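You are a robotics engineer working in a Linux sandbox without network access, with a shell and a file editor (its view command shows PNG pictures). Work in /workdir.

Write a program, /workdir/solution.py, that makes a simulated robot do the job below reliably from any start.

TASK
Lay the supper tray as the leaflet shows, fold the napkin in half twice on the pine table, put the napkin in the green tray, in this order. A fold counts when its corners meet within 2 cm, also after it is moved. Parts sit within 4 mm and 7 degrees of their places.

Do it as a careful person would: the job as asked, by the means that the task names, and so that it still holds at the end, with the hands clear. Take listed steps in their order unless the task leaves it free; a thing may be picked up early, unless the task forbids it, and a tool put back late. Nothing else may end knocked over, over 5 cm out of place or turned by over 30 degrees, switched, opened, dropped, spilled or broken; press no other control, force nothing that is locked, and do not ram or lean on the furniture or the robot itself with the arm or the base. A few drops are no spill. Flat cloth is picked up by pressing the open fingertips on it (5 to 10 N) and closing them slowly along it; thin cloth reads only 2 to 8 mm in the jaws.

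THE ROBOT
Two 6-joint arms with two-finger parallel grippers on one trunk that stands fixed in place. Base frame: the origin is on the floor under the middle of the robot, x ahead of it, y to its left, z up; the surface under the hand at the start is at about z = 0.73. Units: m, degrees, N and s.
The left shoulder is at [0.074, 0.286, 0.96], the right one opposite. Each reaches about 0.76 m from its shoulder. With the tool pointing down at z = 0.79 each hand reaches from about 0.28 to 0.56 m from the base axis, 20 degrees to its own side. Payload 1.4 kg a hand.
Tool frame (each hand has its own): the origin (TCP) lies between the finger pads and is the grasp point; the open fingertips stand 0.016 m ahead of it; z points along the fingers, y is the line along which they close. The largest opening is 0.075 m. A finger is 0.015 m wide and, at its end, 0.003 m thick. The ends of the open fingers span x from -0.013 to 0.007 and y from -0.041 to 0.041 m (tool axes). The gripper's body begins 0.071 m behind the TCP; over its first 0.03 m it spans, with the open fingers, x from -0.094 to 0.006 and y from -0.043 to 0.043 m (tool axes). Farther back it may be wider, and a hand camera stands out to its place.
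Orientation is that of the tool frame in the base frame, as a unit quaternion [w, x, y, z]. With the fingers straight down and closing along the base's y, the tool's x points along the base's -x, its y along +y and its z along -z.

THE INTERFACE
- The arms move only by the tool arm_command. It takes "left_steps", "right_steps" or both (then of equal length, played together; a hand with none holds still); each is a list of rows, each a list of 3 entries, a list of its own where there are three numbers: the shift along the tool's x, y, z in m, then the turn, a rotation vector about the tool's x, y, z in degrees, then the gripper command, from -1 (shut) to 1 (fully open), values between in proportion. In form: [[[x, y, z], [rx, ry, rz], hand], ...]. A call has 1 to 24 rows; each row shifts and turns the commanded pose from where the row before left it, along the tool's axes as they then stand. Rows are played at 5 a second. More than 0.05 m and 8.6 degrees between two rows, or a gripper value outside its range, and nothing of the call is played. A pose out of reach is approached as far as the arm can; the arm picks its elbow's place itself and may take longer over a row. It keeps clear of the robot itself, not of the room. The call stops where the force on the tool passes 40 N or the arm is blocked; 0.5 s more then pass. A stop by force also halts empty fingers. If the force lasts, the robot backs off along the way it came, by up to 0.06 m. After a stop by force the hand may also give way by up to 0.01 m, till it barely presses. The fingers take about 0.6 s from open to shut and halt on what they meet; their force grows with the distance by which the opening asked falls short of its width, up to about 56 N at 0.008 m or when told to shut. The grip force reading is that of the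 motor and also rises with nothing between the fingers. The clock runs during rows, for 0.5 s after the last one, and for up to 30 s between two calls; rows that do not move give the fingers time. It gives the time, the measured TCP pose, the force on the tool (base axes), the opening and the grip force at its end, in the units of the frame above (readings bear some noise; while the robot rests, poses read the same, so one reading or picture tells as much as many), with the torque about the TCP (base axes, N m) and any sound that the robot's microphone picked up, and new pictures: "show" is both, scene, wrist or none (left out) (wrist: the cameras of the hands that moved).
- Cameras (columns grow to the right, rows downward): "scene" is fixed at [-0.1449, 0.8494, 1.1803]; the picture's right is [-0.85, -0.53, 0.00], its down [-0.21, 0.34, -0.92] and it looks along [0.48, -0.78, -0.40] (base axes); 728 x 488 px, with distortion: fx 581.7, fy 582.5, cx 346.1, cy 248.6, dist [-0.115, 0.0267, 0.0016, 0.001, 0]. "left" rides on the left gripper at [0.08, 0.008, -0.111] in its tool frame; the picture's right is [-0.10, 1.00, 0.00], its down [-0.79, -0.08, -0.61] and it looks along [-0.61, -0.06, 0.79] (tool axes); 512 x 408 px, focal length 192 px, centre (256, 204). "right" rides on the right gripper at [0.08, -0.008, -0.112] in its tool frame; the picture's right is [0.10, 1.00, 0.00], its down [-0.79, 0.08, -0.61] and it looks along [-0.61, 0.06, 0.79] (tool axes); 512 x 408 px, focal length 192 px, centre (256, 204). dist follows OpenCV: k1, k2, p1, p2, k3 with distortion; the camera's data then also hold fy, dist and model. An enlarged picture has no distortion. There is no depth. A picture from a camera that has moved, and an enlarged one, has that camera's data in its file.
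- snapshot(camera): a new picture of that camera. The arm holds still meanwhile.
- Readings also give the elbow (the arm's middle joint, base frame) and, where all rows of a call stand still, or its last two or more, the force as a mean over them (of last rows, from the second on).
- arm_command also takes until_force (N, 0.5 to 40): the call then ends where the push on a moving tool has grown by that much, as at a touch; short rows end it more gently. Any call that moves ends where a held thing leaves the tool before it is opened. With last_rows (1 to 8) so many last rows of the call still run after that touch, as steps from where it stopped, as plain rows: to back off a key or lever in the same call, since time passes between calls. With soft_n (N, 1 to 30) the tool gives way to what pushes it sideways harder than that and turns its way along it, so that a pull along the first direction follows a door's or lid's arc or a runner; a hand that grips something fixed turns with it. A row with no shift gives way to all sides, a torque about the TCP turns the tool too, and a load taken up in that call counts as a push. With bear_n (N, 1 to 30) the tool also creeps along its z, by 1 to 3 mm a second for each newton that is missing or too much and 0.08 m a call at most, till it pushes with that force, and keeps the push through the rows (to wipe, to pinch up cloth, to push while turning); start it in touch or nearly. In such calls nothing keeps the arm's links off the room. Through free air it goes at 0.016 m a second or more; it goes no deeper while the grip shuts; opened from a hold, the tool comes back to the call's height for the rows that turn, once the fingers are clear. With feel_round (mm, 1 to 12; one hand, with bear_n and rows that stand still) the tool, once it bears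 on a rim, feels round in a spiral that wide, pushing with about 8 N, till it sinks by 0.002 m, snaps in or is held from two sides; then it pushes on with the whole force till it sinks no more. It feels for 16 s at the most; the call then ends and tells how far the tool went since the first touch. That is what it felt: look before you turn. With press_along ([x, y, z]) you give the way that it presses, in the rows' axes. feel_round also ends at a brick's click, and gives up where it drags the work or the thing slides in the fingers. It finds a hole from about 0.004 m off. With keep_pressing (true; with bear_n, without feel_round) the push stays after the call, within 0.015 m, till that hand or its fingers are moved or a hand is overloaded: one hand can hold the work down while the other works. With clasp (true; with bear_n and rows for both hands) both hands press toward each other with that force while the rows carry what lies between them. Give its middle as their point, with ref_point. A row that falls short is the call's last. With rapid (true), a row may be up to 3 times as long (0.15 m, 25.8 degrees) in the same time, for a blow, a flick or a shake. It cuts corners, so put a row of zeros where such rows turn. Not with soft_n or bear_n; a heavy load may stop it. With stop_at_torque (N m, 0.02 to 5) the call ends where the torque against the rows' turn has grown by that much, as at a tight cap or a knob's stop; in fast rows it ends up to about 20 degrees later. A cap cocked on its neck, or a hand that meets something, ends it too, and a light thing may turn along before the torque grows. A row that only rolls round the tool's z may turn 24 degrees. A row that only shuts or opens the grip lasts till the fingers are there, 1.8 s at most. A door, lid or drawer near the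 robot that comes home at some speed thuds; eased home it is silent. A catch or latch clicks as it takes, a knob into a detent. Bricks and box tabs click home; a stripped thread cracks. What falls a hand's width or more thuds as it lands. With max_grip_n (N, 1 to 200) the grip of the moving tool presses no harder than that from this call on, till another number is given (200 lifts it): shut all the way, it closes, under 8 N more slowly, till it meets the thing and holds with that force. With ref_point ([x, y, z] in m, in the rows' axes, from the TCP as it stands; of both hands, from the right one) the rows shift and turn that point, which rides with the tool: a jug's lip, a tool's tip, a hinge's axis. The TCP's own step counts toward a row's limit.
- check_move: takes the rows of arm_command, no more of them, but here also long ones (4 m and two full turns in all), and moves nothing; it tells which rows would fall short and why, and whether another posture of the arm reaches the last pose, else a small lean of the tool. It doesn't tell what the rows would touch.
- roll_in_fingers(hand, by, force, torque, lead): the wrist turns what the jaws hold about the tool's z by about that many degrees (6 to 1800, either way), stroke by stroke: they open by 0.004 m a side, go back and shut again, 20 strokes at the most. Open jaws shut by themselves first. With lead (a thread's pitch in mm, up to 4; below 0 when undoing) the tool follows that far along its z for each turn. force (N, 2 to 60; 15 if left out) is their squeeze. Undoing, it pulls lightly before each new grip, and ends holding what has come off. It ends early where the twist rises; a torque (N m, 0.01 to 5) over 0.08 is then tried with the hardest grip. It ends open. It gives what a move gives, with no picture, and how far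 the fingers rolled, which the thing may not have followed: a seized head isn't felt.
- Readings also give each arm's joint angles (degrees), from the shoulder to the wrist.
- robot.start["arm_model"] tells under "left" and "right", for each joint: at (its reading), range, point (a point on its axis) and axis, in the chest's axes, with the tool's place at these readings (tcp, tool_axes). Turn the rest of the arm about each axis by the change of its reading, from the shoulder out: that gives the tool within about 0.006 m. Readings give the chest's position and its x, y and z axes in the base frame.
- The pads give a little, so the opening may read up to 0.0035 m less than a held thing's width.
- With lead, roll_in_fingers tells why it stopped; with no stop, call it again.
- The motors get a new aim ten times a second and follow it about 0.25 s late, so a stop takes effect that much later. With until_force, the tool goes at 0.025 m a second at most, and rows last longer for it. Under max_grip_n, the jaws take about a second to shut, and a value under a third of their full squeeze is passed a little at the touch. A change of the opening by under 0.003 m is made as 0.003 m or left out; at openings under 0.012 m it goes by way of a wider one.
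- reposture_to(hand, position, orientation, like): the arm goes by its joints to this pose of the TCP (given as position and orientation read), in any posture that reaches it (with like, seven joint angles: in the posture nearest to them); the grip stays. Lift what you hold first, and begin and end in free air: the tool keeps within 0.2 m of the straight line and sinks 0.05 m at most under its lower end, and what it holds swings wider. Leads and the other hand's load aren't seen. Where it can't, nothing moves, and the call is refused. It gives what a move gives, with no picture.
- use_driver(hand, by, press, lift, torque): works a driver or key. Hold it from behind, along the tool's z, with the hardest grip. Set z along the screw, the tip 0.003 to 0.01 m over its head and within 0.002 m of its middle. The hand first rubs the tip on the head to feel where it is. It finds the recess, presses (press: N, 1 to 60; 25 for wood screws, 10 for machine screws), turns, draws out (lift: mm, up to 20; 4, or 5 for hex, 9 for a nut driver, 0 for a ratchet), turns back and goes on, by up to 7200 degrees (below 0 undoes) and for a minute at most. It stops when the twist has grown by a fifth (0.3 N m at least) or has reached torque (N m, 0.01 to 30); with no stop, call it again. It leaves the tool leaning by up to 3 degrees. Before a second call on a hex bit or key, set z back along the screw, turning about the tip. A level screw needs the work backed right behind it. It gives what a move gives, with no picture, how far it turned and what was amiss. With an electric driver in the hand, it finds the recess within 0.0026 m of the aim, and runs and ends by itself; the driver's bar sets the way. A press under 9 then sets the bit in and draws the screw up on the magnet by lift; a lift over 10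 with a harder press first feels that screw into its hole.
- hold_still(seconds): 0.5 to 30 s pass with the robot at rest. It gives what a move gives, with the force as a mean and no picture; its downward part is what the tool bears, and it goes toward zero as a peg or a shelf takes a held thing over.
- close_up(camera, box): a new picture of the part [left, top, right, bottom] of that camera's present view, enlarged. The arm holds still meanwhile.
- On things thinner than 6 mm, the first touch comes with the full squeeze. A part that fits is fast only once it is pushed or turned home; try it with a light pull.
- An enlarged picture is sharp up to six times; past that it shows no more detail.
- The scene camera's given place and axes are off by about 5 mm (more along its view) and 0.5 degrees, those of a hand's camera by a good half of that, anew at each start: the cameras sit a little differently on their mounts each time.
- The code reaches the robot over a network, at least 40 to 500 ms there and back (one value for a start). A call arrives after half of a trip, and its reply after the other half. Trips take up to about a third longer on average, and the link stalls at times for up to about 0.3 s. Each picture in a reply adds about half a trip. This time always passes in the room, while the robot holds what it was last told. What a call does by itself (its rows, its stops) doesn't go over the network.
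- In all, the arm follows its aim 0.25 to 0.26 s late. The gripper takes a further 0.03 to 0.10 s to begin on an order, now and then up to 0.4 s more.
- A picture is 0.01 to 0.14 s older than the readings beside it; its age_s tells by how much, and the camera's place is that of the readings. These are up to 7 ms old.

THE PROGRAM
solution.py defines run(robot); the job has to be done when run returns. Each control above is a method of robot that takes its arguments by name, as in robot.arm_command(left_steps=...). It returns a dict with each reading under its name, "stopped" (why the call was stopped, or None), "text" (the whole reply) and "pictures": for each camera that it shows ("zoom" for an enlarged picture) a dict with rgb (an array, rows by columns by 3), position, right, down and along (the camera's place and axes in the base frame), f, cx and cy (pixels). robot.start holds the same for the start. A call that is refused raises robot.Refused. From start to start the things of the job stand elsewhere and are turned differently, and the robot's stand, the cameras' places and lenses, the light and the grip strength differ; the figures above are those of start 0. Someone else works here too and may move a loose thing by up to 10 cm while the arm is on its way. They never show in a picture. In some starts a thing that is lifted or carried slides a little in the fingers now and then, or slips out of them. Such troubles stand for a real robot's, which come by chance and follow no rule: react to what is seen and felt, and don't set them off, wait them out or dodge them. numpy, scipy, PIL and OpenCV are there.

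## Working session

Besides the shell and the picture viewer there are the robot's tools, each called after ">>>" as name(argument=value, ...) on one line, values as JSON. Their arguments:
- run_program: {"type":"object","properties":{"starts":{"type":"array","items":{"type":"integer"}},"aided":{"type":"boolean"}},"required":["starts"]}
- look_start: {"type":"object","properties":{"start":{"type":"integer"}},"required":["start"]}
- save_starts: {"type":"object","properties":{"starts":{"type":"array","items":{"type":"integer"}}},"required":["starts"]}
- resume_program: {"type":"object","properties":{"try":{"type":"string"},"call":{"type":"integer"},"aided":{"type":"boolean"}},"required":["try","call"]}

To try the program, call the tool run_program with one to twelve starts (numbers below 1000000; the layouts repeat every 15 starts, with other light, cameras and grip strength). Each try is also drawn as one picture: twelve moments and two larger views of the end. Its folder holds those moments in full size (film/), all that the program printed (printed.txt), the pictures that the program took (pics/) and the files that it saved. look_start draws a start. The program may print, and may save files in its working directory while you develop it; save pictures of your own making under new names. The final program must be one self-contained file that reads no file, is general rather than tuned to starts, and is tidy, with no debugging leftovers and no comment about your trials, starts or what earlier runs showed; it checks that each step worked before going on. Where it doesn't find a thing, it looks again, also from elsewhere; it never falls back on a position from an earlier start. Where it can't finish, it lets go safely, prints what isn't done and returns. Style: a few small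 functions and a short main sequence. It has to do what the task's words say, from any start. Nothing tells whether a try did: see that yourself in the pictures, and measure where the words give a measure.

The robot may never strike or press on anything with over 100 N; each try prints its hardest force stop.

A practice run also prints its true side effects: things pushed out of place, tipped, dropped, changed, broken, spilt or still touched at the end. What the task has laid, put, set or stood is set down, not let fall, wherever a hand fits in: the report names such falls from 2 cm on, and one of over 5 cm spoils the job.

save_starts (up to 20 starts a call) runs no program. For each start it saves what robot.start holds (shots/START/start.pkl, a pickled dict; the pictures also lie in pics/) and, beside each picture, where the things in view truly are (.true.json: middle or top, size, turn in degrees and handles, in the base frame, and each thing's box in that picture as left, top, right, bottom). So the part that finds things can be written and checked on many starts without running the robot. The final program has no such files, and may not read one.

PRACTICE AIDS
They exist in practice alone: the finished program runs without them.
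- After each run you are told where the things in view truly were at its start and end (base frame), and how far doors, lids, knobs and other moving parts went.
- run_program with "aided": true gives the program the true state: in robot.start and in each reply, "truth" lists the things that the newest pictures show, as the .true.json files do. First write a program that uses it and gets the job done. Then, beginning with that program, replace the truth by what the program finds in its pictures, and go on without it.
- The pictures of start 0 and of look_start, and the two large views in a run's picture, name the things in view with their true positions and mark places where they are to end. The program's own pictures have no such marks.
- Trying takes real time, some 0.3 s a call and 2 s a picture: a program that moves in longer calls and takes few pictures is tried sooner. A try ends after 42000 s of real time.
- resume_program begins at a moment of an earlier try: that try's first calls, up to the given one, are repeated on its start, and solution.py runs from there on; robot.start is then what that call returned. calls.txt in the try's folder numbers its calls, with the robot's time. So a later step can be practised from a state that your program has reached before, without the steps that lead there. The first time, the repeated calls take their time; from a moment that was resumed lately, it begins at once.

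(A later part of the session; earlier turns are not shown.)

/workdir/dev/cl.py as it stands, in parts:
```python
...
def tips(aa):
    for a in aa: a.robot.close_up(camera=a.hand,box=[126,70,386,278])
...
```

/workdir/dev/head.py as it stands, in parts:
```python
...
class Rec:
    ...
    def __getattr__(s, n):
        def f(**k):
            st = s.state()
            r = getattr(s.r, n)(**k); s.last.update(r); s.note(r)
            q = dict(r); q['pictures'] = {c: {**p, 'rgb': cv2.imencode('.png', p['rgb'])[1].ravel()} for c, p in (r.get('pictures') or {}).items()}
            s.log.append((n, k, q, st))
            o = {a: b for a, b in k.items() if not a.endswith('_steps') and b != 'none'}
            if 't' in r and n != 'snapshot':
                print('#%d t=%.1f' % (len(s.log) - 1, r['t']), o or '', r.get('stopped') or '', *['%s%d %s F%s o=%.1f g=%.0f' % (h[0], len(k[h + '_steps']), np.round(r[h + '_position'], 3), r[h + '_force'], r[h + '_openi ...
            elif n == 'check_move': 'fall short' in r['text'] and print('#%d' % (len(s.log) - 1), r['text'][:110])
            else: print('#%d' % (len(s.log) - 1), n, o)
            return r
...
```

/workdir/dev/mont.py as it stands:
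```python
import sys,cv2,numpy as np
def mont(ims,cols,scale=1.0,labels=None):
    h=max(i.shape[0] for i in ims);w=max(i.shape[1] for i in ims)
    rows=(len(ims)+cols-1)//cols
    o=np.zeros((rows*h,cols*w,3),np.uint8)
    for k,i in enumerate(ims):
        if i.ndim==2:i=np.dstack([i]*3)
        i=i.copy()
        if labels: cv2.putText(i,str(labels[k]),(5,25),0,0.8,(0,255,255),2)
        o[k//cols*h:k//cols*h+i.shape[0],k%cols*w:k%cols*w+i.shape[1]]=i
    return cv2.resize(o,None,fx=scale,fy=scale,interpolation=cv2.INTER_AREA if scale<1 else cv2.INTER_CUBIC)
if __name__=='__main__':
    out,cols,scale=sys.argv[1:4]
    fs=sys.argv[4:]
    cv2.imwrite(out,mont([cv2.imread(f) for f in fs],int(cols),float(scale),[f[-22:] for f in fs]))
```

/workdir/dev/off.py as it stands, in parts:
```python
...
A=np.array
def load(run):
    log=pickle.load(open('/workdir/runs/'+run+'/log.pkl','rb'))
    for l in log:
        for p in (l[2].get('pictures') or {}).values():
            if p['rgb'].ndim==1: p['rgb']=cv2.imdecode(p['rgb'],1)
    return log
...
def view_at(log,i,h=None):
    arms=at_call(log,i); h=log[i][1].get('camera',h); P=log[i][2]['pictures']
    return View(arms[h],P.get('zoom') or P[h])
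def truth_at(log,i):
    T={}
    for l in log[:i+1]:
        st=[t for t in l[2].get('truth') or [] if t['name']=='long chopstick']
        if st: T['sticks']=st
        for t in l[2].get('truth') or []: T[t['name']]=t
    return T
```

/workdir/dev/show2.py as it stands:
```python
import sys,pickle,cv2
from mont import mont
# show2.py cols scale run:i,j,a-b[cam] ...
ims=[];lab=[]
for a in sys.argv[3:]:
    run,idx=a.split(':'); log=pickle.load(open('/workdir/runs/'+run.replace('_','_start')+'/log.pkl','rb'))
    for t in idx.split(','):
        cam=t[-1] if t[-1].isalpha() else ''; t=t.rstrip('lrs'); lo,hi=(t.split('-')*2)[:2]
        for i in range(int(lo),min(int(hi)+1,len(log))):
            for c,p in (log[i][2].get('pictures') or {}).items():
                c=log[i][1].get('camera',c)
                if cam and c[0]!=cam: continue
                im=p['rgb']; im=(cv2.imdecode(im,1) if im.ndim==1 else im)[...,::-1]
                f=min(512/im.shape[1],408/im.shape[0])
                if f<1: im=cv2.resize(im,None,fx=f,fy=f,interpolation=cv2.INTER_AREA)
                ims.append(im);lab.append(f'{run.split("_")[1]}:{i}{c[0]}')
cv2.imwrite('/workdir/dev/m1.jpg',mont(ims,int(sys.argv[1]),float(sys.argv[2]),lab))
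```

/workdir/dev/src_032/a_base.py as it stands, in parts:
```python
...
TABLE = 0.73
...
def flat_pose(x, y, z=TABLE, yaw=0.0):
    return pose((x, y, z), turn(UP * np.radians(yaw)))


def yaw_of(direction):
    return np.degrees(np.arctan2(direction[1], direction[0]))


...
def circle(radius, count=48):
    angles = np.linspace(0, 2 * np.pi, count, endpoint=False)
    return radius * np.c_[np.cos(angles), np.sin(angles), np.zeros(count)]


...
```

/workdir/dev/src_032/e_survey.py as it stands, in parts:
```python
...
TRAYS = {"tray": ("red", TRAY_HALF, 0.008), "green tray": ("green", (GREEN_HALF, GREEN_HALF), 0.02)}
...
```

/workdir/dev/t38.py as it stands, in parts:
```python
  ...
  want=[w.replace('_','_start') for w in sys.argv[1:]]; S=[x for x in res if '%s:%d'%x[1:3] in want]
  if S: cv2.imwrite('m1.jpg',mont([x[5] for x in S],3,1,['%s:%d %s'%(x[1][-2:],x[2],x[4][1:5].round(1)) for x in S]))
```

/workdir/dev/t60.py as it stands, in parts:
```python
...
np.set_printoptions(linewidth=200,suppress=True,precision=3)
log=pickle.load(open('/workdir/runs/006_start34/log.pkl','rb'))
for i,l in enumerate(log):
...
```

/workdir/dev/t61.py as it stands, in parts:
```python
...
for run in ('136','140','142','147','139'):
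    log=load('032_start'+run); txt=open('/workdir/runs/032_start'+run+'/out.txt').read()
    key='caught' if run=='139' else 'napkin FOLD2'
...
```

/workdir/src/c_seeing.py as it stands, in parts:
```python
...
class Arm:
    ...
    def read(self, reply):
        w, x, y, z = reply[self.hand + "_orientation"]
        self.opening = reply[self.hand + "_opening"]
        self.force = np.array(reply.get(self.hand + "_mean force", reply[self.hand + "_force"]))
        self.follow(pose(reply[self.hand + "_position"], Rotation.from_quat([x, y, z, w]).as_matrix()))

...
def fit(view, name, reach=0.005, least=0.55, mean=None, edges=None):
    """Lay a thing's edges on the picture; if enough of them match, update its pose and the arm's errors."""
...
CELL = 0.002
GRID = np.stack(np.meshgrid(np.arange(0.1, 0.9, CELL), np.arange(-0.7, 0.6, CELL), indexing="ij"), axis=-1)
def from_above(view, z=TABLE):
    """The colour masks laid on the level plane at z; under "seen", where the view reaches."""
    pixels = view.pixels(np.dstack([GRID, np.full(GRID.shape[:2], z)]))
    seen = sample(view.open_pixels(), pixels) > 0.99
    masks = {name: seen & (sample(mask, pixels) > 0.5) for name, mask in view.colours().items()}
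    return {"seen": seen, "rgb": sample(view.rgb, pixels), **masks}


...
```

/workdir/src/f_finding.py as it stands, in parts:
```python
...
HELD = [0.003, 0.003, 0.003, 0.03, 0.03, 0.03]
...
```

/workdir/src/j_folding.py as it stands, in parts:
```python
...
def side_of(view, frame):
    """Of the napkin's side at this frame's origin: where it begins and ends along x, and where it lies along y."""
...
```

View /workdir/dev/m1.jpg

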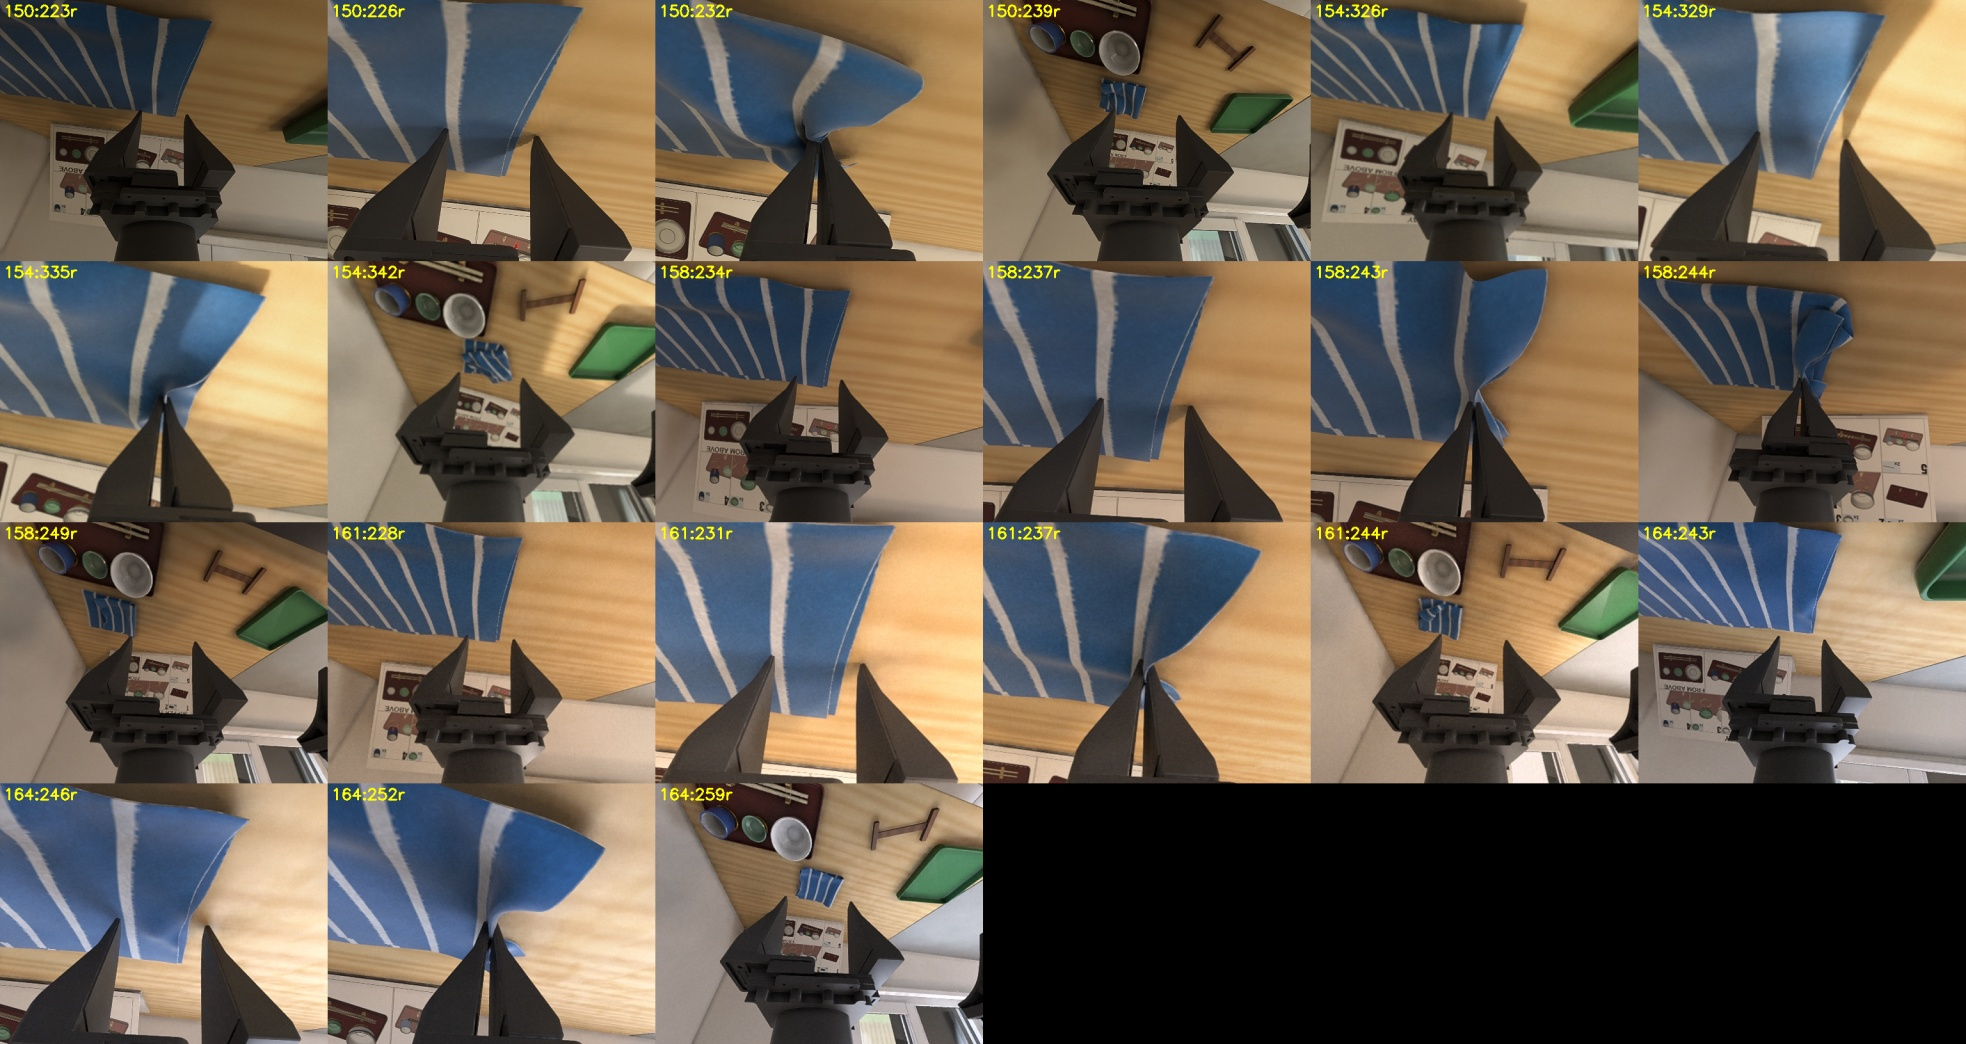

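```bash
cd /workdir/dev && cat > tips.py <<'EOF'
"""tips.py RUNGLOB marker offsets cols [box]: crops of the k-th last 'tips' close-ups before each marker line"""
import sys,glob,re,pickle,cv2
from mont import mont
ims=[];lab=[]
box=eval(sys.argv[5]) if len(sys.argv)>5 else (.2,.2,.85,.8)
for g in sys.argv[1].split(','):
  for d in sorted(glob.glob('/workdir/runs/'+g.replace('_','_start'))):
    txt=open(d+'/out.txt').read(); log=None
    for m in re.finditer(sys.argv[2],txt):
        log=log or pickle.load(open(d+'/log.pkl','rb'))
        cs=[int(c) for c in re.findall(r'^#(\d+) close_up',txt[:m.start()],re.M)]
        h=re.findall(r'HELD (.*)',txt[:m.start()])[-1]
        for k in eval(sys.argv[3]+','):
            im=cv2.imdecode(log[cs[-k]][2]['pictures']['zoom']['rgb'],1)[...,::-1]; H,W=im.shape[:2]
            im=im[int(box[1]*H):int(box[3]*H),int(box[0]*W):int(box[2]*W)]; f=(1900//int(sys.argv[4]))/im.shape[1]
            ims.append(cv2.resize(im,None,fx=f,fy=f,interpolation=cv2.INTER_AREA)); lab.append('%s:%d %s'%(d.split('start')[-1],cs[-k],h))
cv2.imwrite('/workdir/dev/m1.jpg',mont(ims,int(sys.argv[4]),1,lab))
EOF
python3 tips.py '034_*,032_14[0-7]' 'napkin scooped' 2,1 6; cd ..; for s in 150 151 153 154 158 161 163 164; do echo $s $(sed -n '/NOTE end/,/scooped/p' runs/034_start$s/out.txt | grep -E "drift|steer|HELD" | sed 's/  */ /g'); done
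```

```text
150 drift press [ 2.9 -1.4 5.1][ 0. -0.6 -0.1] drift ease [1.3 3.5 0. ][ 0.8 -0.3 0.1] steer [-2.2 -2. -4.3] HELD [1.9] [7.1]
151 drift press [-0.3 0.5 4.6][ 0.4 -0. 0.1] drift ease [ 0.4 3. -0.2][ 0.7 -0.2 0.1] steer [-0.4 -1.2 -3.5] HELD [2.4] [10.7]
153 drift press [-0.8 1.5 4.1][0.6 0.4 0.1] drift ease [0.3 3.5 0.1][ 0.8 -0.2 0.2] steer [ 0. -0.9 -1. ] HELD [3.0] [8.0]
154 drift press [3.9 0.1 7.4][ 0.5 -0.3 -0. ] drift ease [0.6 3.6 0.2][ 0.8 -0.1 0.2] steer [-0.2 -0.6 2.4] HELD [1.7] [8.6]
158 drift press [-1.6 1.2 4.6][0.4 0.5 0.2] drift ease [-0. 3.5 0.2][ 0.8 -0.1 0.1] steer [-1.1 -0.7 -0.1] HELD [1.9] [13.1]
161 drift press [-1.9 1. 4.2][0.1 0.5 0.1] drift ease [ 0. 3. -0.1][ 0.7 -0.1 0.1] steer [-0.5 -0.9 -0.9] HELD [2.3] [9.1]
163 drift press [-1.6 1.1 4.4][0.5 0.3 0.2] drift ease [-0.1 2.6 0. ][ 0.6 -0. 0.1] steer [ 0.6 -0.3 -0.3] HELD [3.2] [7.6]
164 drift press [ 1.6 -2.5 4.1][-0. 0.1 -0.1] drift ease [ 0.7 2.8 -0.2][ 0.8 -0.1 0.1] steer [-0.6 -0.6 -1.6] HELD [10.6] [10.9] drift press [0.3 0. 2.1][ 0.3 0.2 -0. ] drift ease [ 0.6 3.6 -0. ][ 0.8 -0.2 0.1] steer [-1. -1.7 -3.8] HELD [2.7] [6.0]
```

View /workdir/dev/m1.jpg

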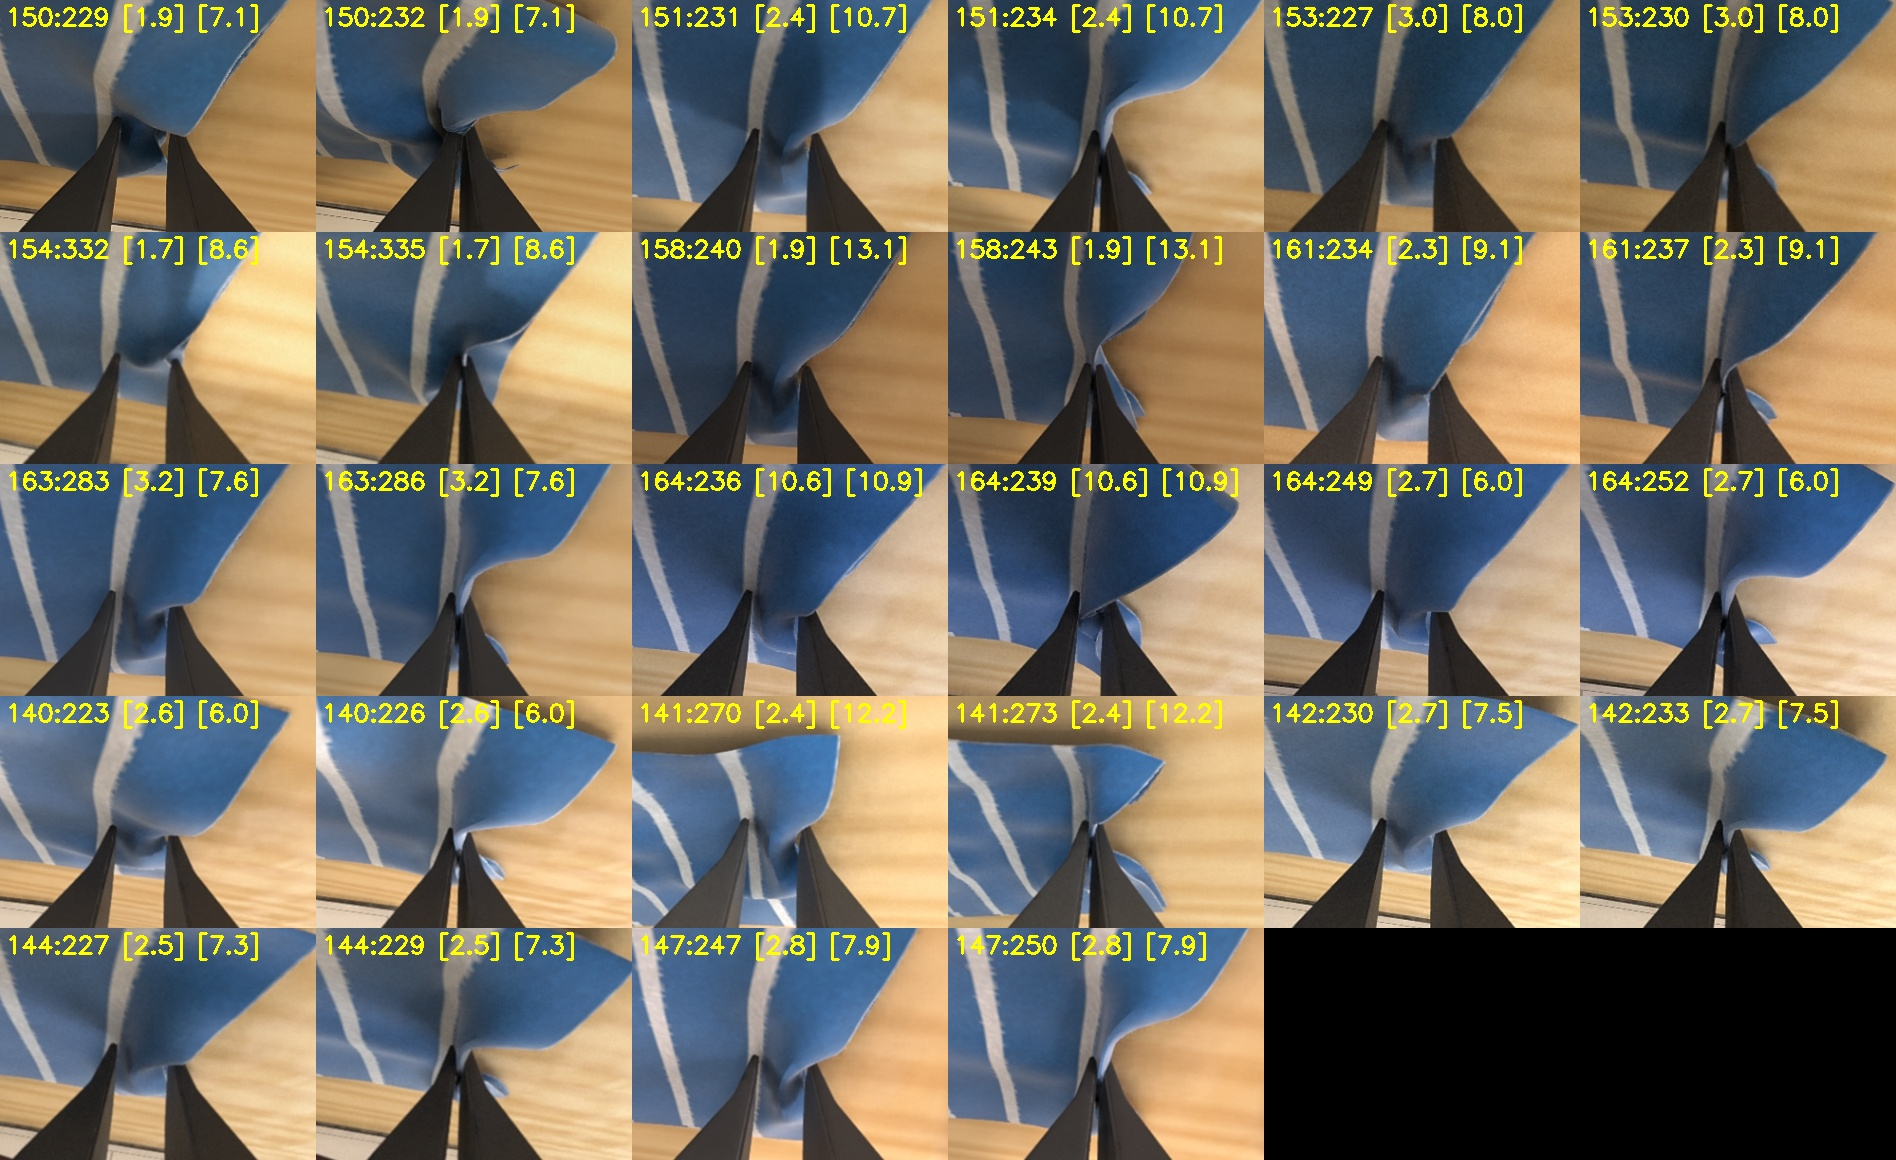

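```bash
cd /workdir/dev
grep -E "NOTE spread|napkin seen|corners|Trying" ../runs/034_start152/out.txt | head -30 | cut -c1-170; grep -B12 "NOTE spread" ../runs/034_start152/out.txt | grep -o "^#[0-9]* t=.*wrist.* l.* r" | cut -d' ' -f1 | head -24 | tr '\n' ' '; grep -B8 "side left" ../runs/034_start16[02]/out.txt | grep -o "16.*#[0-9]* t=.*wrist" | cut -d' ' -f1
```

```text
   corners [[607, 171], [297, 155], [319, -161], [623, -153]] [1, 0, 1, 1]
  napkin seen [[0.628, -0.159, 0.731], [0.611, 0.164, 0.732], [0.297, 0.149, 0.75], [0.314, -0.163, 0.755]] 0.764 0.98
   NOTE spread [ 26. -35.   3.] gain 35 slack 16 [0, 2] 
   corners [[629, 135], [311, 113], [331, -193], [643, -177]] [1, 1, 1, 1]
  napkin seen [[0.65, -0.183, 0.731], [0.632, 0.131, 0.731], [0.316, 0.111, 0.731], [0.329, -0.197, 0.731]] 0.746 0.98
   NOTE spread [ 8. -4.  3.] gain 4 slack 15 [1, 2] 
   corners [[619, 131], [307, 99], [345, -199], [645, -183]] [1, 1, 1, 1]
  napkin seen [[0.652, -0.188, 0.731], [0.623, 0.128, 0.731], [0.309, 0.094, 0.731], [0.335, -0.197, 0.736]] 0.752 0.95
   NOTE spread [7. 4. 1.] gain 2 slack 26 [0, 2] 
   corners [[621, 125], [311, 91], [341, -197], [645, -191]] [1, 1, 1, 1]
  napkin seen [[0.652, -0.195, 0.731], [0.625, 0.119, 0.731], [0.315, 0.088, 0.731], [0.335, -0.197, 0.732]] 0.753 0.94
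   NOTE spread [7. 9. 2.] gain 3 slack 32 [1, 2] 
   corners [[619, 123], [313, 93], [343, -199], [645, -191]] [1, 1, 1, 1]
  napkin seen [[0.652, -0.195, 0.731], [0.622, 0.118, 0.731], [0.313, 0.088, 0.731], [0.335, -0.197, 0.732]] 0.753 0.94
   NOTE spread [6. 9. 2.] gain 3 slack 31 [0, 2] 
   corners [[619, 119], [311, 81], [347, -195], [647, -197]] [1, 1, 1, 1]
  napkin seen [[0.653, -0.201, 0.731], [0.621, 0.115, 0.732], [0.314, 0.077, 0.731], [0.339, -0.191, 0.732]] 0.755 0.93
   NOTE spread [ 5. 14.  1.] gain 5 slack 44 [1, 2] 
   corners [[623, 119], [315, 93], [343, -197], [645, -199]] [1, 1, 1, 1]
  napkin seen [[0.652, -0.2, 0.731], [0.623, 0.115, 0.732], [0.316, 0.089, 0.731], [0.337, -0.197, 0.732]] 0.754 0.94
   NOTE spread [ 5. 12.  3.] gain 4 slack 33 [0, 2] 
   corners [[619, 117], [309, 77], [343, -195], [645, -199]] [1, 1, 1, 1]
  napkin seen [[0.652, -0.203, 0.731], [0.62, 0.112, 0.732], [0.311, 0.074, 0.731], [0.339, -0.192, 0.732]] 0.755 0.92
   NOTE spread [ 7. 16.  1.] gain 7 slack 48 [1, 2] 
   corners [[617, 115], [309, 81], [345, -195], [647, -199]] [1, 1, 1, 1]
  napkin seen [[0.652, -0.203, 0.731], [0.62, 0.112, 0.732], [0.312, 0.079, 0.731], [0.339, -0.193, 0.732]] 0.756 0.93
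   NOTE spread [ 7. 16.  1.] gain 7 slack 44 [1, 2] 
   corners [[619, 115], [311, 83], [343, -195], [647, -199]] [1, 1, 1, 1]
  napkin seen [[0.652, -0.203, 0.731], [0.62, 0.112, 0.732], [0.313, 0.081, 0.731], [0.338, -0.195, 0.732]] 0.755 0.93
   NOTE spread [ 6. 15.  2.] gain 6 slack 42 [1, 2] 
#108 #114 #120 #126 #132 #138 #144 #150 #156 #254 #260 #266 #272 #278 #284 #290 #296 #302 #308 #309 #315 #321 #327 #333 160/out.txt-#216
160/out.txt-#230
160/out.txt-#251
162/out.txt-#222
162/out.txt-#231
162/out.txt-#237
162/out.txt-#251
162/out.txt-#257
162/out.txt-#271
162/out.txt-#277
```

```bash
cd /workdir/dev && python3 show2.py 4 0.92 034_152:108r,114,115,120r,121r,132r 034_162:231l 034_160:216l 034_156:210; sed -n '/^#114/,/^#126/p' ../runs/034_start152/out.txt | grep -E "^#|drift" | cut -c1-170
```

```text
#114 t=140.6 {'show': 'wrist'}  l13 [0.317 0.095 1.026] F[0.5, 0.2, 0.4] o=74.8 g=0 r13 [ 0.317 -0.202  1.026] F[0.2, -0.1, -0.2] o=75.0 g=0
#115 t=144.5 {'show': 'wrist'}  l12 [0.34  0.088 0.797] F[-0.2, 0.3, 0.2] o=14.1 g=0 r12 [ 0.38  -0.157  0.796] F[0.2, 0.4, -0.3] o=13.6 g=0
#116 t=146.0 {'max_grip_n': 200}  l2 [0.338 0.088 0.769] F[0.0, 0.3, 0.2] o=14.1 g=0 r2 [ 0.381 -0.155  0.771] F[1.7, 1.4, -0.8] o=13.6 g=0
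#117 t=147.9   l6 [0.339 0.088 0.749] F[-0.4, 0.0, 6.6] o=14.1 g=0 r6 [ 0.381 -0.156  0.747] F[0.4, 0.0, 6.3] o=13.6 g=0
   drift press [ 0.7 -0.9  3.2][ 0.2 -0.  -0.1] [1.5 1.6 2.1][ 0.2 -0.3 -0. ]
#118 t=149.6   l5 [0.336 0.082 0.749] F[-0.4, 0.9, 6.0] o=14.0 g=0 r5 [ 0.39  -0.17   0.747] F[-1.0, 2.0, 6.0] o=13.3 g=0
   drift ease [3.5 3.3 3.5][ 0.5 -0.6 -0. ] [-5.4 11.8  2.1][2.2 1.2 0. ]
#119 t=151.3   l5 [0.334 0.082 0.792] F[-0.9, 0.0, -1.8] o=14.1 g=0 r5 [ 0.394 -0.178  0.792] F[1.5, 1.2, -0.9] o=13.6 g=0
#120 t=154.0 {'show': 'wrist'}  l10 [0.314 0.094 1.026] F[-0.1, 0.8, 0.3] o=75.0 g=0 r10 [ 0.317 -0.201  1.026] F[0.2, -0.6, -0.6] o=75.0 g=0
#121 t=158.9 {'show': 'wrist'}  l16 [0.593 0.1   0.802] F[-0.6, 0.3, 0.8] o=14.1 g=0 r16 [ 0.392 -0.163  0.797] F[-0.9, -0.2, 0.8] o=13.7 g=0
#122 t=160.3 {'max_grip_n': 200}  l2 [0.591 0.099 0.77 ] F[2.6, -0.1, -0.2] o=14.1 g=0 r2 [ 0.392 -0.163  0.768] F[-0.8, -0.9, 1.2] o=13.7 g=0
#123 t=162.2   l6 [0.591 0.101 0.748] F[2.6, -1.1, 6.4] o=14.1 g=0 r6 [ 0.393 -0.163  0.747] F[1.4, 0.3, 5.2] o=13.7 g=0
   drift press [-0.6 -0.6  2.4][-0.2 -0.1 -0.1] [-0.8  1.6  1.8][ 0.2 -0.   0.1]
#124 t=163.7   l4 [0.6   0.107 0.747] F[-3.4, -0.2, 5.3] o=14.0 g=0 r4 [ 0.394 -0.173  0.747] F[1.6, 2.8, 6.6] o=13.4 g=0
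   drift ease [ -6.5 -11.4   1.8][-1.1  1.  -0.9] [ 3.7 10.3  1.8][ 1.7 -0.6  0.3]
#125 t=165.4   l5 [0.603 0.114 0.788] F[4.7, -1.8, -1.2] o=14.1 g=0 r5 [ 0.387 -0.18   0.792] F[0.0, -1.1, -1.7] o=13.7 g=0
#126 t=168.7 {'show': 'wrist'}  l13 [0.316 0.095 1.023] F[-0.1, 1.0, -0.1] o=75.0 g=0 r13 [ 0.314 -0.202  1.027] F[-0.1, 0.0, -0.5] o=74.5 g=0
```

View /workdir/dev/m1.jpg

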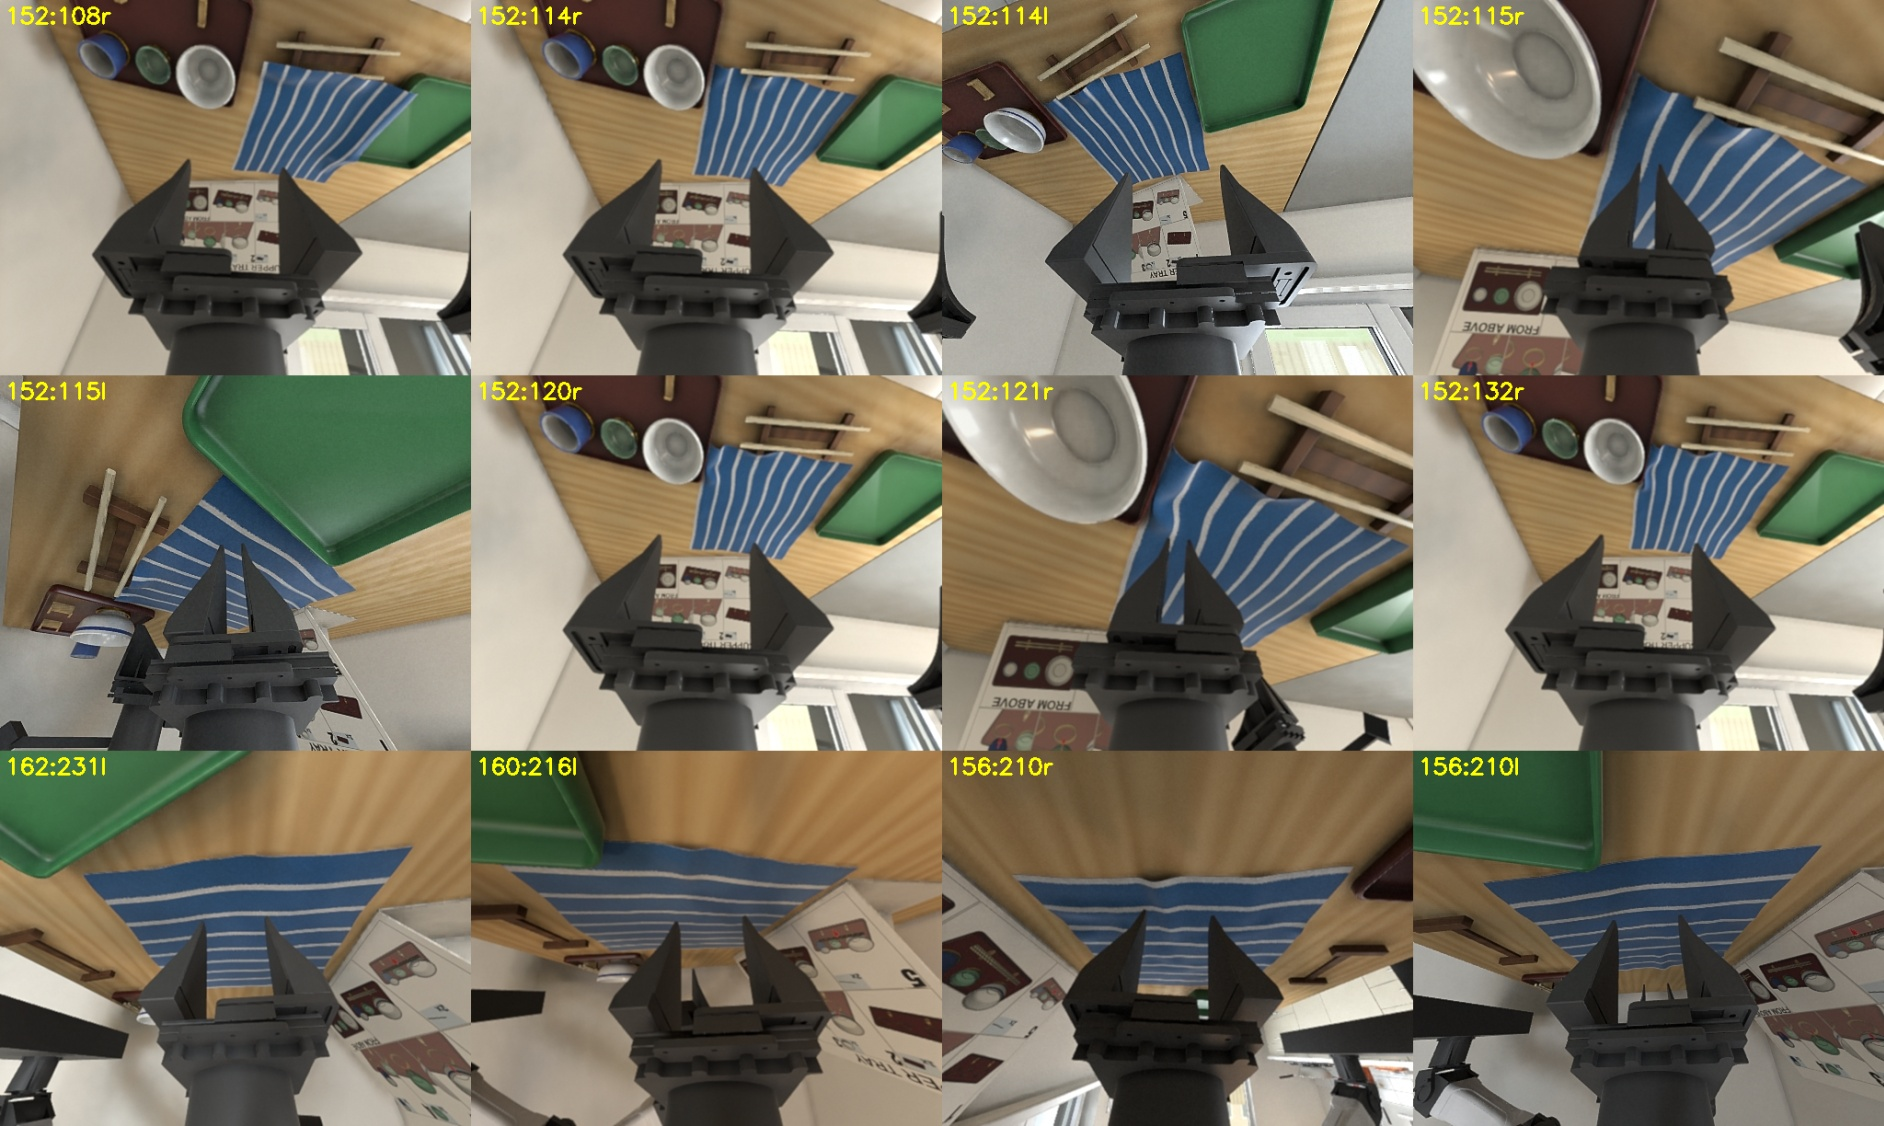

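```bash
cd /workdir/dev && sed -n '/^#230/,/^#238/p' ../runs/034_start162/out.txt | grep -v napkin | cut -c1-170; cat > t62.py <<'EOF'
exec(open("off.py").read())
VERB[0]=False
ims=[]
for run,c,h in (('162',231,'left'),('162',237,'left'),('160',216,'left'),('156',216,'left')):
    log=load('034_start'+run); v=view_at(log,c,h)
    for n in TRAYS: fit(v,n,.007,.45)
    m=from_above(v); im=np.uint8(np.clip(m['rgb'][...,::-1],0,255)).copy()*m['seen'][...,None]
    e=m['cloth']^ndimage.binary_erosion(m['cloth']); im[e]=(0,255,255)
    T=A(truth_at(log,c)['napkin']['own_corners'])
    im=cv2.resize(im,None,fx=2,fy=2,interpolation=cv2.INTER_NEAREST)
    for p in T: cv2.circle(im,tuple(np.int32((p[1::-1]-GRID[0,0,::-1])/CELL*2).tolist()),3,(0,0,255),-1)
    ims.append(im[180:720,400:860])
cv2.imwrite('m1.jpg',np.hstack(ims))
EOF
python3 t62.py
```

```text
#230 t=297.0 {'show': 'wrist'}  l4 [0.274 0.055 1.029] F[0.9, -0.8, 1.1] o=74.9 g=0 r4 [ 0.268 -0.232  1.032] F[1.1, 0.1, 0.3] o=74.6 g=0
   fit r tray 50 48 48 0.11 arm [-0.  0. -0.] [ 0.  0. -0.] at [ 0.2826 -0.3846  0.73  ] [ 0.   0.  -0.4]
   fit r green tray 52 52 52 0.11 arm [-0.1 -0.   0. ] [ 0. -0.  0.] at [0.4142 0.2017 0.73  ] [ 0.   0.  19.2]
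   fit l green tray 78 78 78 0.0 arm [-0.1 -0.1  0.2] [ 0. -0.  0.] at [0.4142 0.2017 0.73  ] [ 0.   0.  19.2]
   fit l tray 61 59 59 0.12 arm [-0.1  0.3 -0.1] [-0. -0. -0.] at [ 0.2826 -0.3846  0.73  ] [ 0.   0.  -0.4]
   corners [[683, 63], [371, 61], [375, -267], [691, -259]] [1, 1, 1, 1]
   NOTE spread [ 0. -4.  0.] gain 2 slack 4 [0, 2] 
   NOTE strip [ 0.225 -0.126] 0
   reaching left 2 1
   reaching right 0 1
#231 t=302.0 {'show': 'wrist'}  l16 [0.52  0.033 0.805] F[0.1, -0.5, 0.0] o=52.8 g=0 r16 [ 0.526 -0.242  0.801] F[0.1, 0.2, 0.4] o=52.8 g=0
   fit r tray 23 23 23 0.11 arm [-0.7 -0.4  0.4] [-0.  0.  0.] at [ 0.2826 -0.3846  0.73  ] [ 0.   0.  -0.4]
   side left -142 166
   side right -158 164
#232 t=303.5 {'max_grip_n': 200}  l2 [0.533 0.045 0.772] F[-2.0, 0.8, -0.5] o=52.8 g=0 r2 [ 0.53  -0.24   0.771] F[-0.3, 0.4, -0.5] o=52.8 g=0
#233 t=305.6   l6 [0.533 0.046 0.749] F[0.4, -0.7, 8.9] o=52.8 g=0 r6 [ 0.529 -0.242  0.746] F[1.2, 0.3, 9.9] o=52.8 g=0
   drift press [-1.5 -2.2 -0.7][ 0.1  0.1 -0.1] [-1.5  0.5 -0.6][ 0.3  0.5 -0. ]
#234 t=308.7   l6 [0.535 0.045 0.749] F[-0.7, 0.6, 8.7] o=21.4 g=1 r6 [ 0.528 -0.241  0.746] F[0.0, -0.1, 10.1] o=20.6 g=2
   drift ease [ 0.5 -3.1 -0.3][-0.1 -0.5 -0. ] [-2.2  0.6 -0.4][ 0.2  0.6 -0. ]
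#235 t=310.3   l4 [0.534 0.047 0.753] F[0.2, -0.5, -0.2] o=21.1 g=0 r4 [ 0.528 -0.242  0.749] F[1.1, 0.3, -0.6] o=20.4 g=0
#236 t=311.3   l1 [0.536 0.046 0.758] F[3.8, -2.4, -0.6] o=21.1 g=0 r1 [ 0.527 -0.243  0.749] F[-0.1, -0.3, -0.1] o=20.4 g=0
   steer [ 2.2 -0.7  3.9] [-0.8 -0.3 -1.2]
#237 t=313.7 {'show': 'wrist'}  l4 [0.536 0.046 0.759] F[-1.0, 0.5, -0.4] o=1.7 g=51 r4 [ 0.528 -0.243  0.751] F[0.9, 0.5, -0.6] o=1.9 g=51
   HELD [1.7, 1.9] [11.0, 6.3]
   side left -149 125
   side right -147 141
#238 t=315.2   l1 [0.535 0.046 0.759] F[-0.5, 0.4, 0.5] o=21.6 g=0 r1 [ 0.527 -0.243  0.75 ] F[0.7, -0.7, -1.0] o=21.8 g=0
```

View /workdir/dev/m1.jpg

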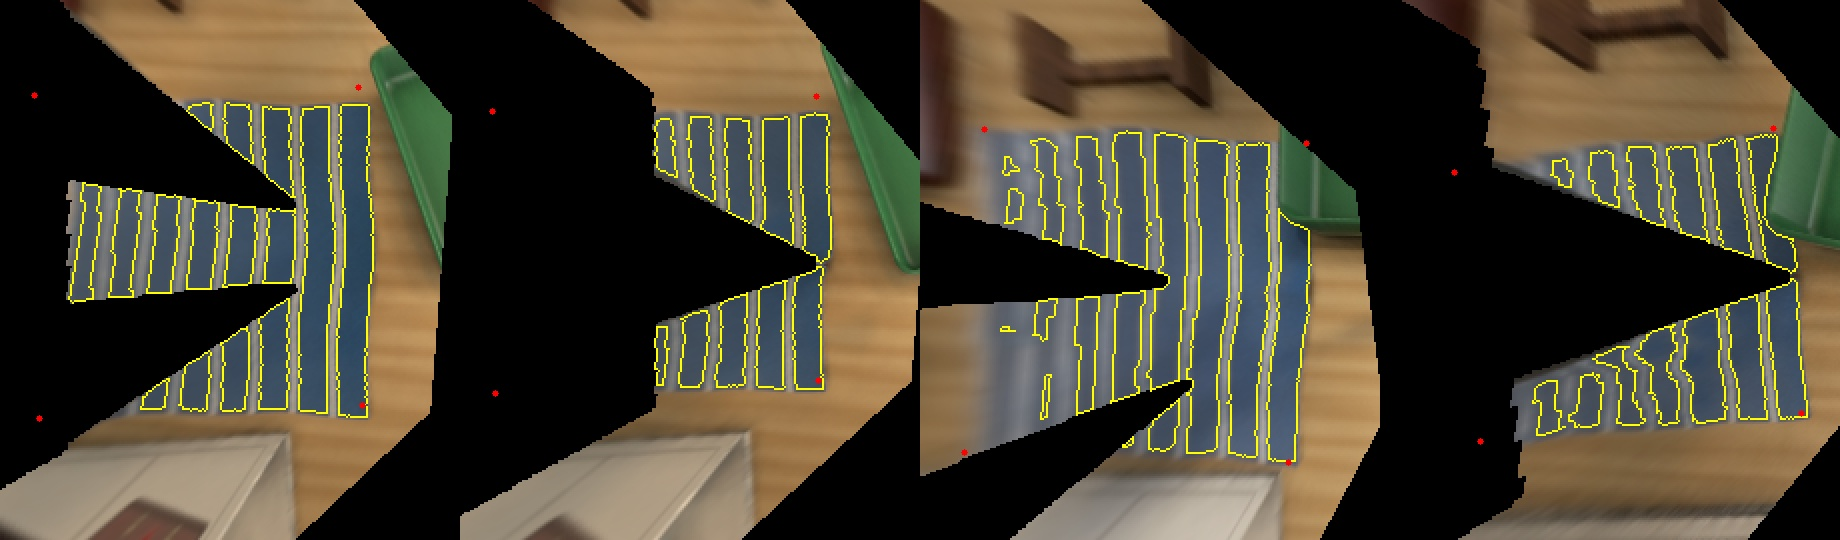

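```bash
cd /workdir/dev && sed -n '1,/leaflet/p' ../runs/034_start162/out.txt | grep -E "^#|fit l|find|fingers" | cut -c1-140; cat > t63.py <<'EOF'
# accuracy of the hover views for fold 1: measured side centre/length against the truth
exec(open("off.py").read())
import re
VERB[0]=False
for d in sorted(glob.glob('/workdir/runs/03[24]_*')):
    txt=open(d+'/out.txt').read()
    if 'side left' not in txt: continue
    c=int(re.findall(r'^#(\d+)',txt[:txt.index('side left')],re.M)[-1])
    log=pickle.load(open(d+'/log.pkl','rb'))
    for p in log[c][2]['pictures'].values(): p['rgb']=cv2.imdecode(p['rgb'],1)
    T=A(truth_at(log,c)['napkin']['own_corners']); s=int(d.split('start')[-1]); out=[]
    for h,(i,j) in (('left',(1,2)),('right',(0,3))):
        v=view_at(log,c,h); f=[n[0] for n in TRAYS if fit(v,n,.007,.45)]
        F=flat_pose(*((T[i]+T[j])/2)[:2],TABLE,yaw_of(T[i]-T[j]))
        try: n,fa,e=side_of(v,F)
        except Failed: n=fa=e=0
        out.append('%s%-10s mid %3d len %3d edge %3d'%(h[0],''.join(f),(n+fa)*500,(fa-n-np.linalg.norm(T[i]-T[j]))*1e3,e*1e3))
    print(s,s%15,*out)
EOF
python3 t63.py;  python3 show2.py 5 0.7 034_162:0-4l
```

```text
   find tray [ 0.839  0.284 -0.376  0.   ]
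   find green tray [ 0.894  0.422  0.192 16.   ]
   fit l green tray 49 39 39 0.01 arm [ 0.1  0.2 -2.6] [-0.4  0.3 -0.3] at [0.4127 0.1763 0.73  ] [-0.   0.  19.1]
   find tray [ 0.806  0.288 -0.396  0.   ]
   fit l tray 182 182 182 0.23 arm [-0.5  3.3  0.9] [ 0.8  1.  -0.7] at [ 0.2769 -0.3876  0.73  ] [-0.   0.  -1.7]
#1 t=4.8 {'show': 'wrist'}  l13 [0.33  0.278 0.931] F[-1.1, 0.0, 0.2] o=74.9 g=0 r13 [ 0.298 -0.276  0.932] F[-1.2, -0.5, 0.7] o=74.9 g=0
   find tray [ 0.864  0.276 -0.388  0.   ]
   find green tray [ 0.877  0.412  0.204 16.   ]
   fit l green tray 35 22 20 0.11 arm [-0.   0.2 -0.2] [ 0.1 -0.1 -0.4] at [0.4088 0.1843 0.73  ] [ 0.   0.  18.5]
   find tray [  0.245   0.806  -0.356 -24.   ]
#2 t=9.6 {'show': 'wrist'}  l13 [0.383 0.281 0.903] F[0.0, 0.1, 0.0] o=74.9 g=0 r13 [ 0.356 -0.195  0.886] F[0.3, -1.6, -0.3] o=74.9 g=0
   find tray [ 0.792  0.278 -0.382  0.   ]
   find green tray [ 0.948  0.41   0.208 16.   ]
   fit l green tray 72 72 72 0.12 arm [  0.9 -11.1  10.2] [ 0.3 -0.4  0.2] at [0.4099 0.1934 0.73  ] [ 0.   0.  19.1]
   find tray [ 0.   0.1 -0.7 40. ]
#3 t=14.9 {'show': 'wrist'}  l16 [ 0.351 -0.086  0.898] F[-1.7, 0.8, -0.5] o=74.9 g=0 r16 [ 0.451 -0.316  0.934] F[-1.2, 0.2, -1.2] o=74.9 g
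   find tray [  0.278   0.348  -0.376 -32.   ]
   find green tray [ 0.263  0.446  0.14  32.   ]
   find tray [ 0.778  0.278 -0.386  0.   ]
   fit l tray 254 237 237 0.12 arm [0.5 0.6 0.2] [0.5 0.2 0.2] at [ 0.279  -0.3863  0.73  ] [-0.  -0.  -0.6]
#4 t=20.1 {'show': 'wrist'}  l15 [0.386 0.272 0.877] F[1.1, 0.1, -0.4] o=74.9 g=0 r15 [ 0.381 -0.298  0.882] F[-0.6, 0.4, -0.2] o=74.9 g=0
   find tray [ 0.541  0.286 -0.332  8.   ]
   find green tray [ 0.889  0.426  0.212 16.   ]
   fit l green tray 63 20 17 0.29 arm [-2.  -5.9  1. ] [-0.5  0.2  0.3] at [0.407  0.1959 0.73  ] [ 0.   0.  19.5]
   find tray [ 0.   0.1 -0.7 40. ]
   fingers [ 0.2 -0.2 -0.2  0.2]
   fingers [-0.5 -0.5  0.3  0.3]
#5 t=24.8 {'show': 'wrist'}  l12 [0.267 0.051 1.03 ] F[-0.5, 0.3, -0.2] o=74.9 g=0 r12 [ 0.271 -0.236  1.029] F[-0.8, -0.3, -0.1] o=74.9 g=0
   fit l green tray 77 73 71 0.12 arm [-2.6 -0.9 -0.6] [-0.3  0.2  0.1] at [0.4106 0.198  0.73  ] [ 0.   0.  19.7]
   fit l tray 231 231 231 0.24 arm [-1.2  1.  -1.1] [ 0.2  0.  -0.5] at [ 0.2818 -0.385   0.73  ] [-0.  -0.  -0.3]
136 1 lt          mid   0 len   2 edge  -2 rt          mid   0 len   0 edge   1
137 2 lg          mid  -7 len  -3 edge   8 rt          mid  -1 len  -3 edge   1
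138 3 lg          mid  -2 len  -1 edge   7 rt          mid  -3 len   0 edge   7
139 4 lg          mid  -6 len   4 edge   1 r           mid   0 len   4 edge  15
140 5 ltg         mid   3 len  -9 edge  11 rt          mid   0 len  -3 edge   7
141 6 ltg         mid   0 len  -1 edge  14 rt          mid   3 len   3 edge  16
142 7 lg          mid  -4 len   0 edge   7 rt          mid  -1 len   0 edge   4
144 9 lg          mid  -1 len   3 edge   8 rt          mid   3 len   1 edge  10
147 12 ltg         mid  -2 len  -3 edge   3 rt          mid  -5 len  -1 edge   3
148 13 lg          mid   0 len  -1 edge   1 rt          mid   0 len   0 edge   1
149 14 lg          mid  -1 len   6 edge   3 rt          mid  -4 len  -3 edge   0
150 0 lg          mid   0 len   0 edge   6 rt          mid   1 len   1 edge   4
151 1 l           mid   0 len   1 edge   2 rt          mid  -1 len   1 edge   4
152 2 lg          mid  -7 len   0 edge   0 rt          mid  -9 len   4 edge -14
153 3 lg          mid  -1 len   0 edge   6 rt          mid  -1 len   0 edge   6
154 4 lg          mid  -7 len   5 edge  11 rt          mid  -3 len   0 edge   6
156 6 ltg         mid   3 len  -1 edge  12 rt          mid   2 len   3 edge  14
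158 8 lg          mid   1 len  -3 edge   2 rt          mid  -2 len   0 edge   0
160 10 lt          mid   0 len  -3 edge  11 rtg         mid   0 len  -1 edge   9
161 11 lg          mid   2 len  -3 edge  10 rt          mid   2 len   1 edge  10
162 12 l           mid  15 len -14 edge  15 rt          mid   0 len   0 edge   2
163 13 lg          mid   0 len   0 edge   0 rt          mid   0 len  -2 edge   0
164 14 lg          mid  -1 len   5 edge   4 rt          mid  -2 len   0 edge   4
```

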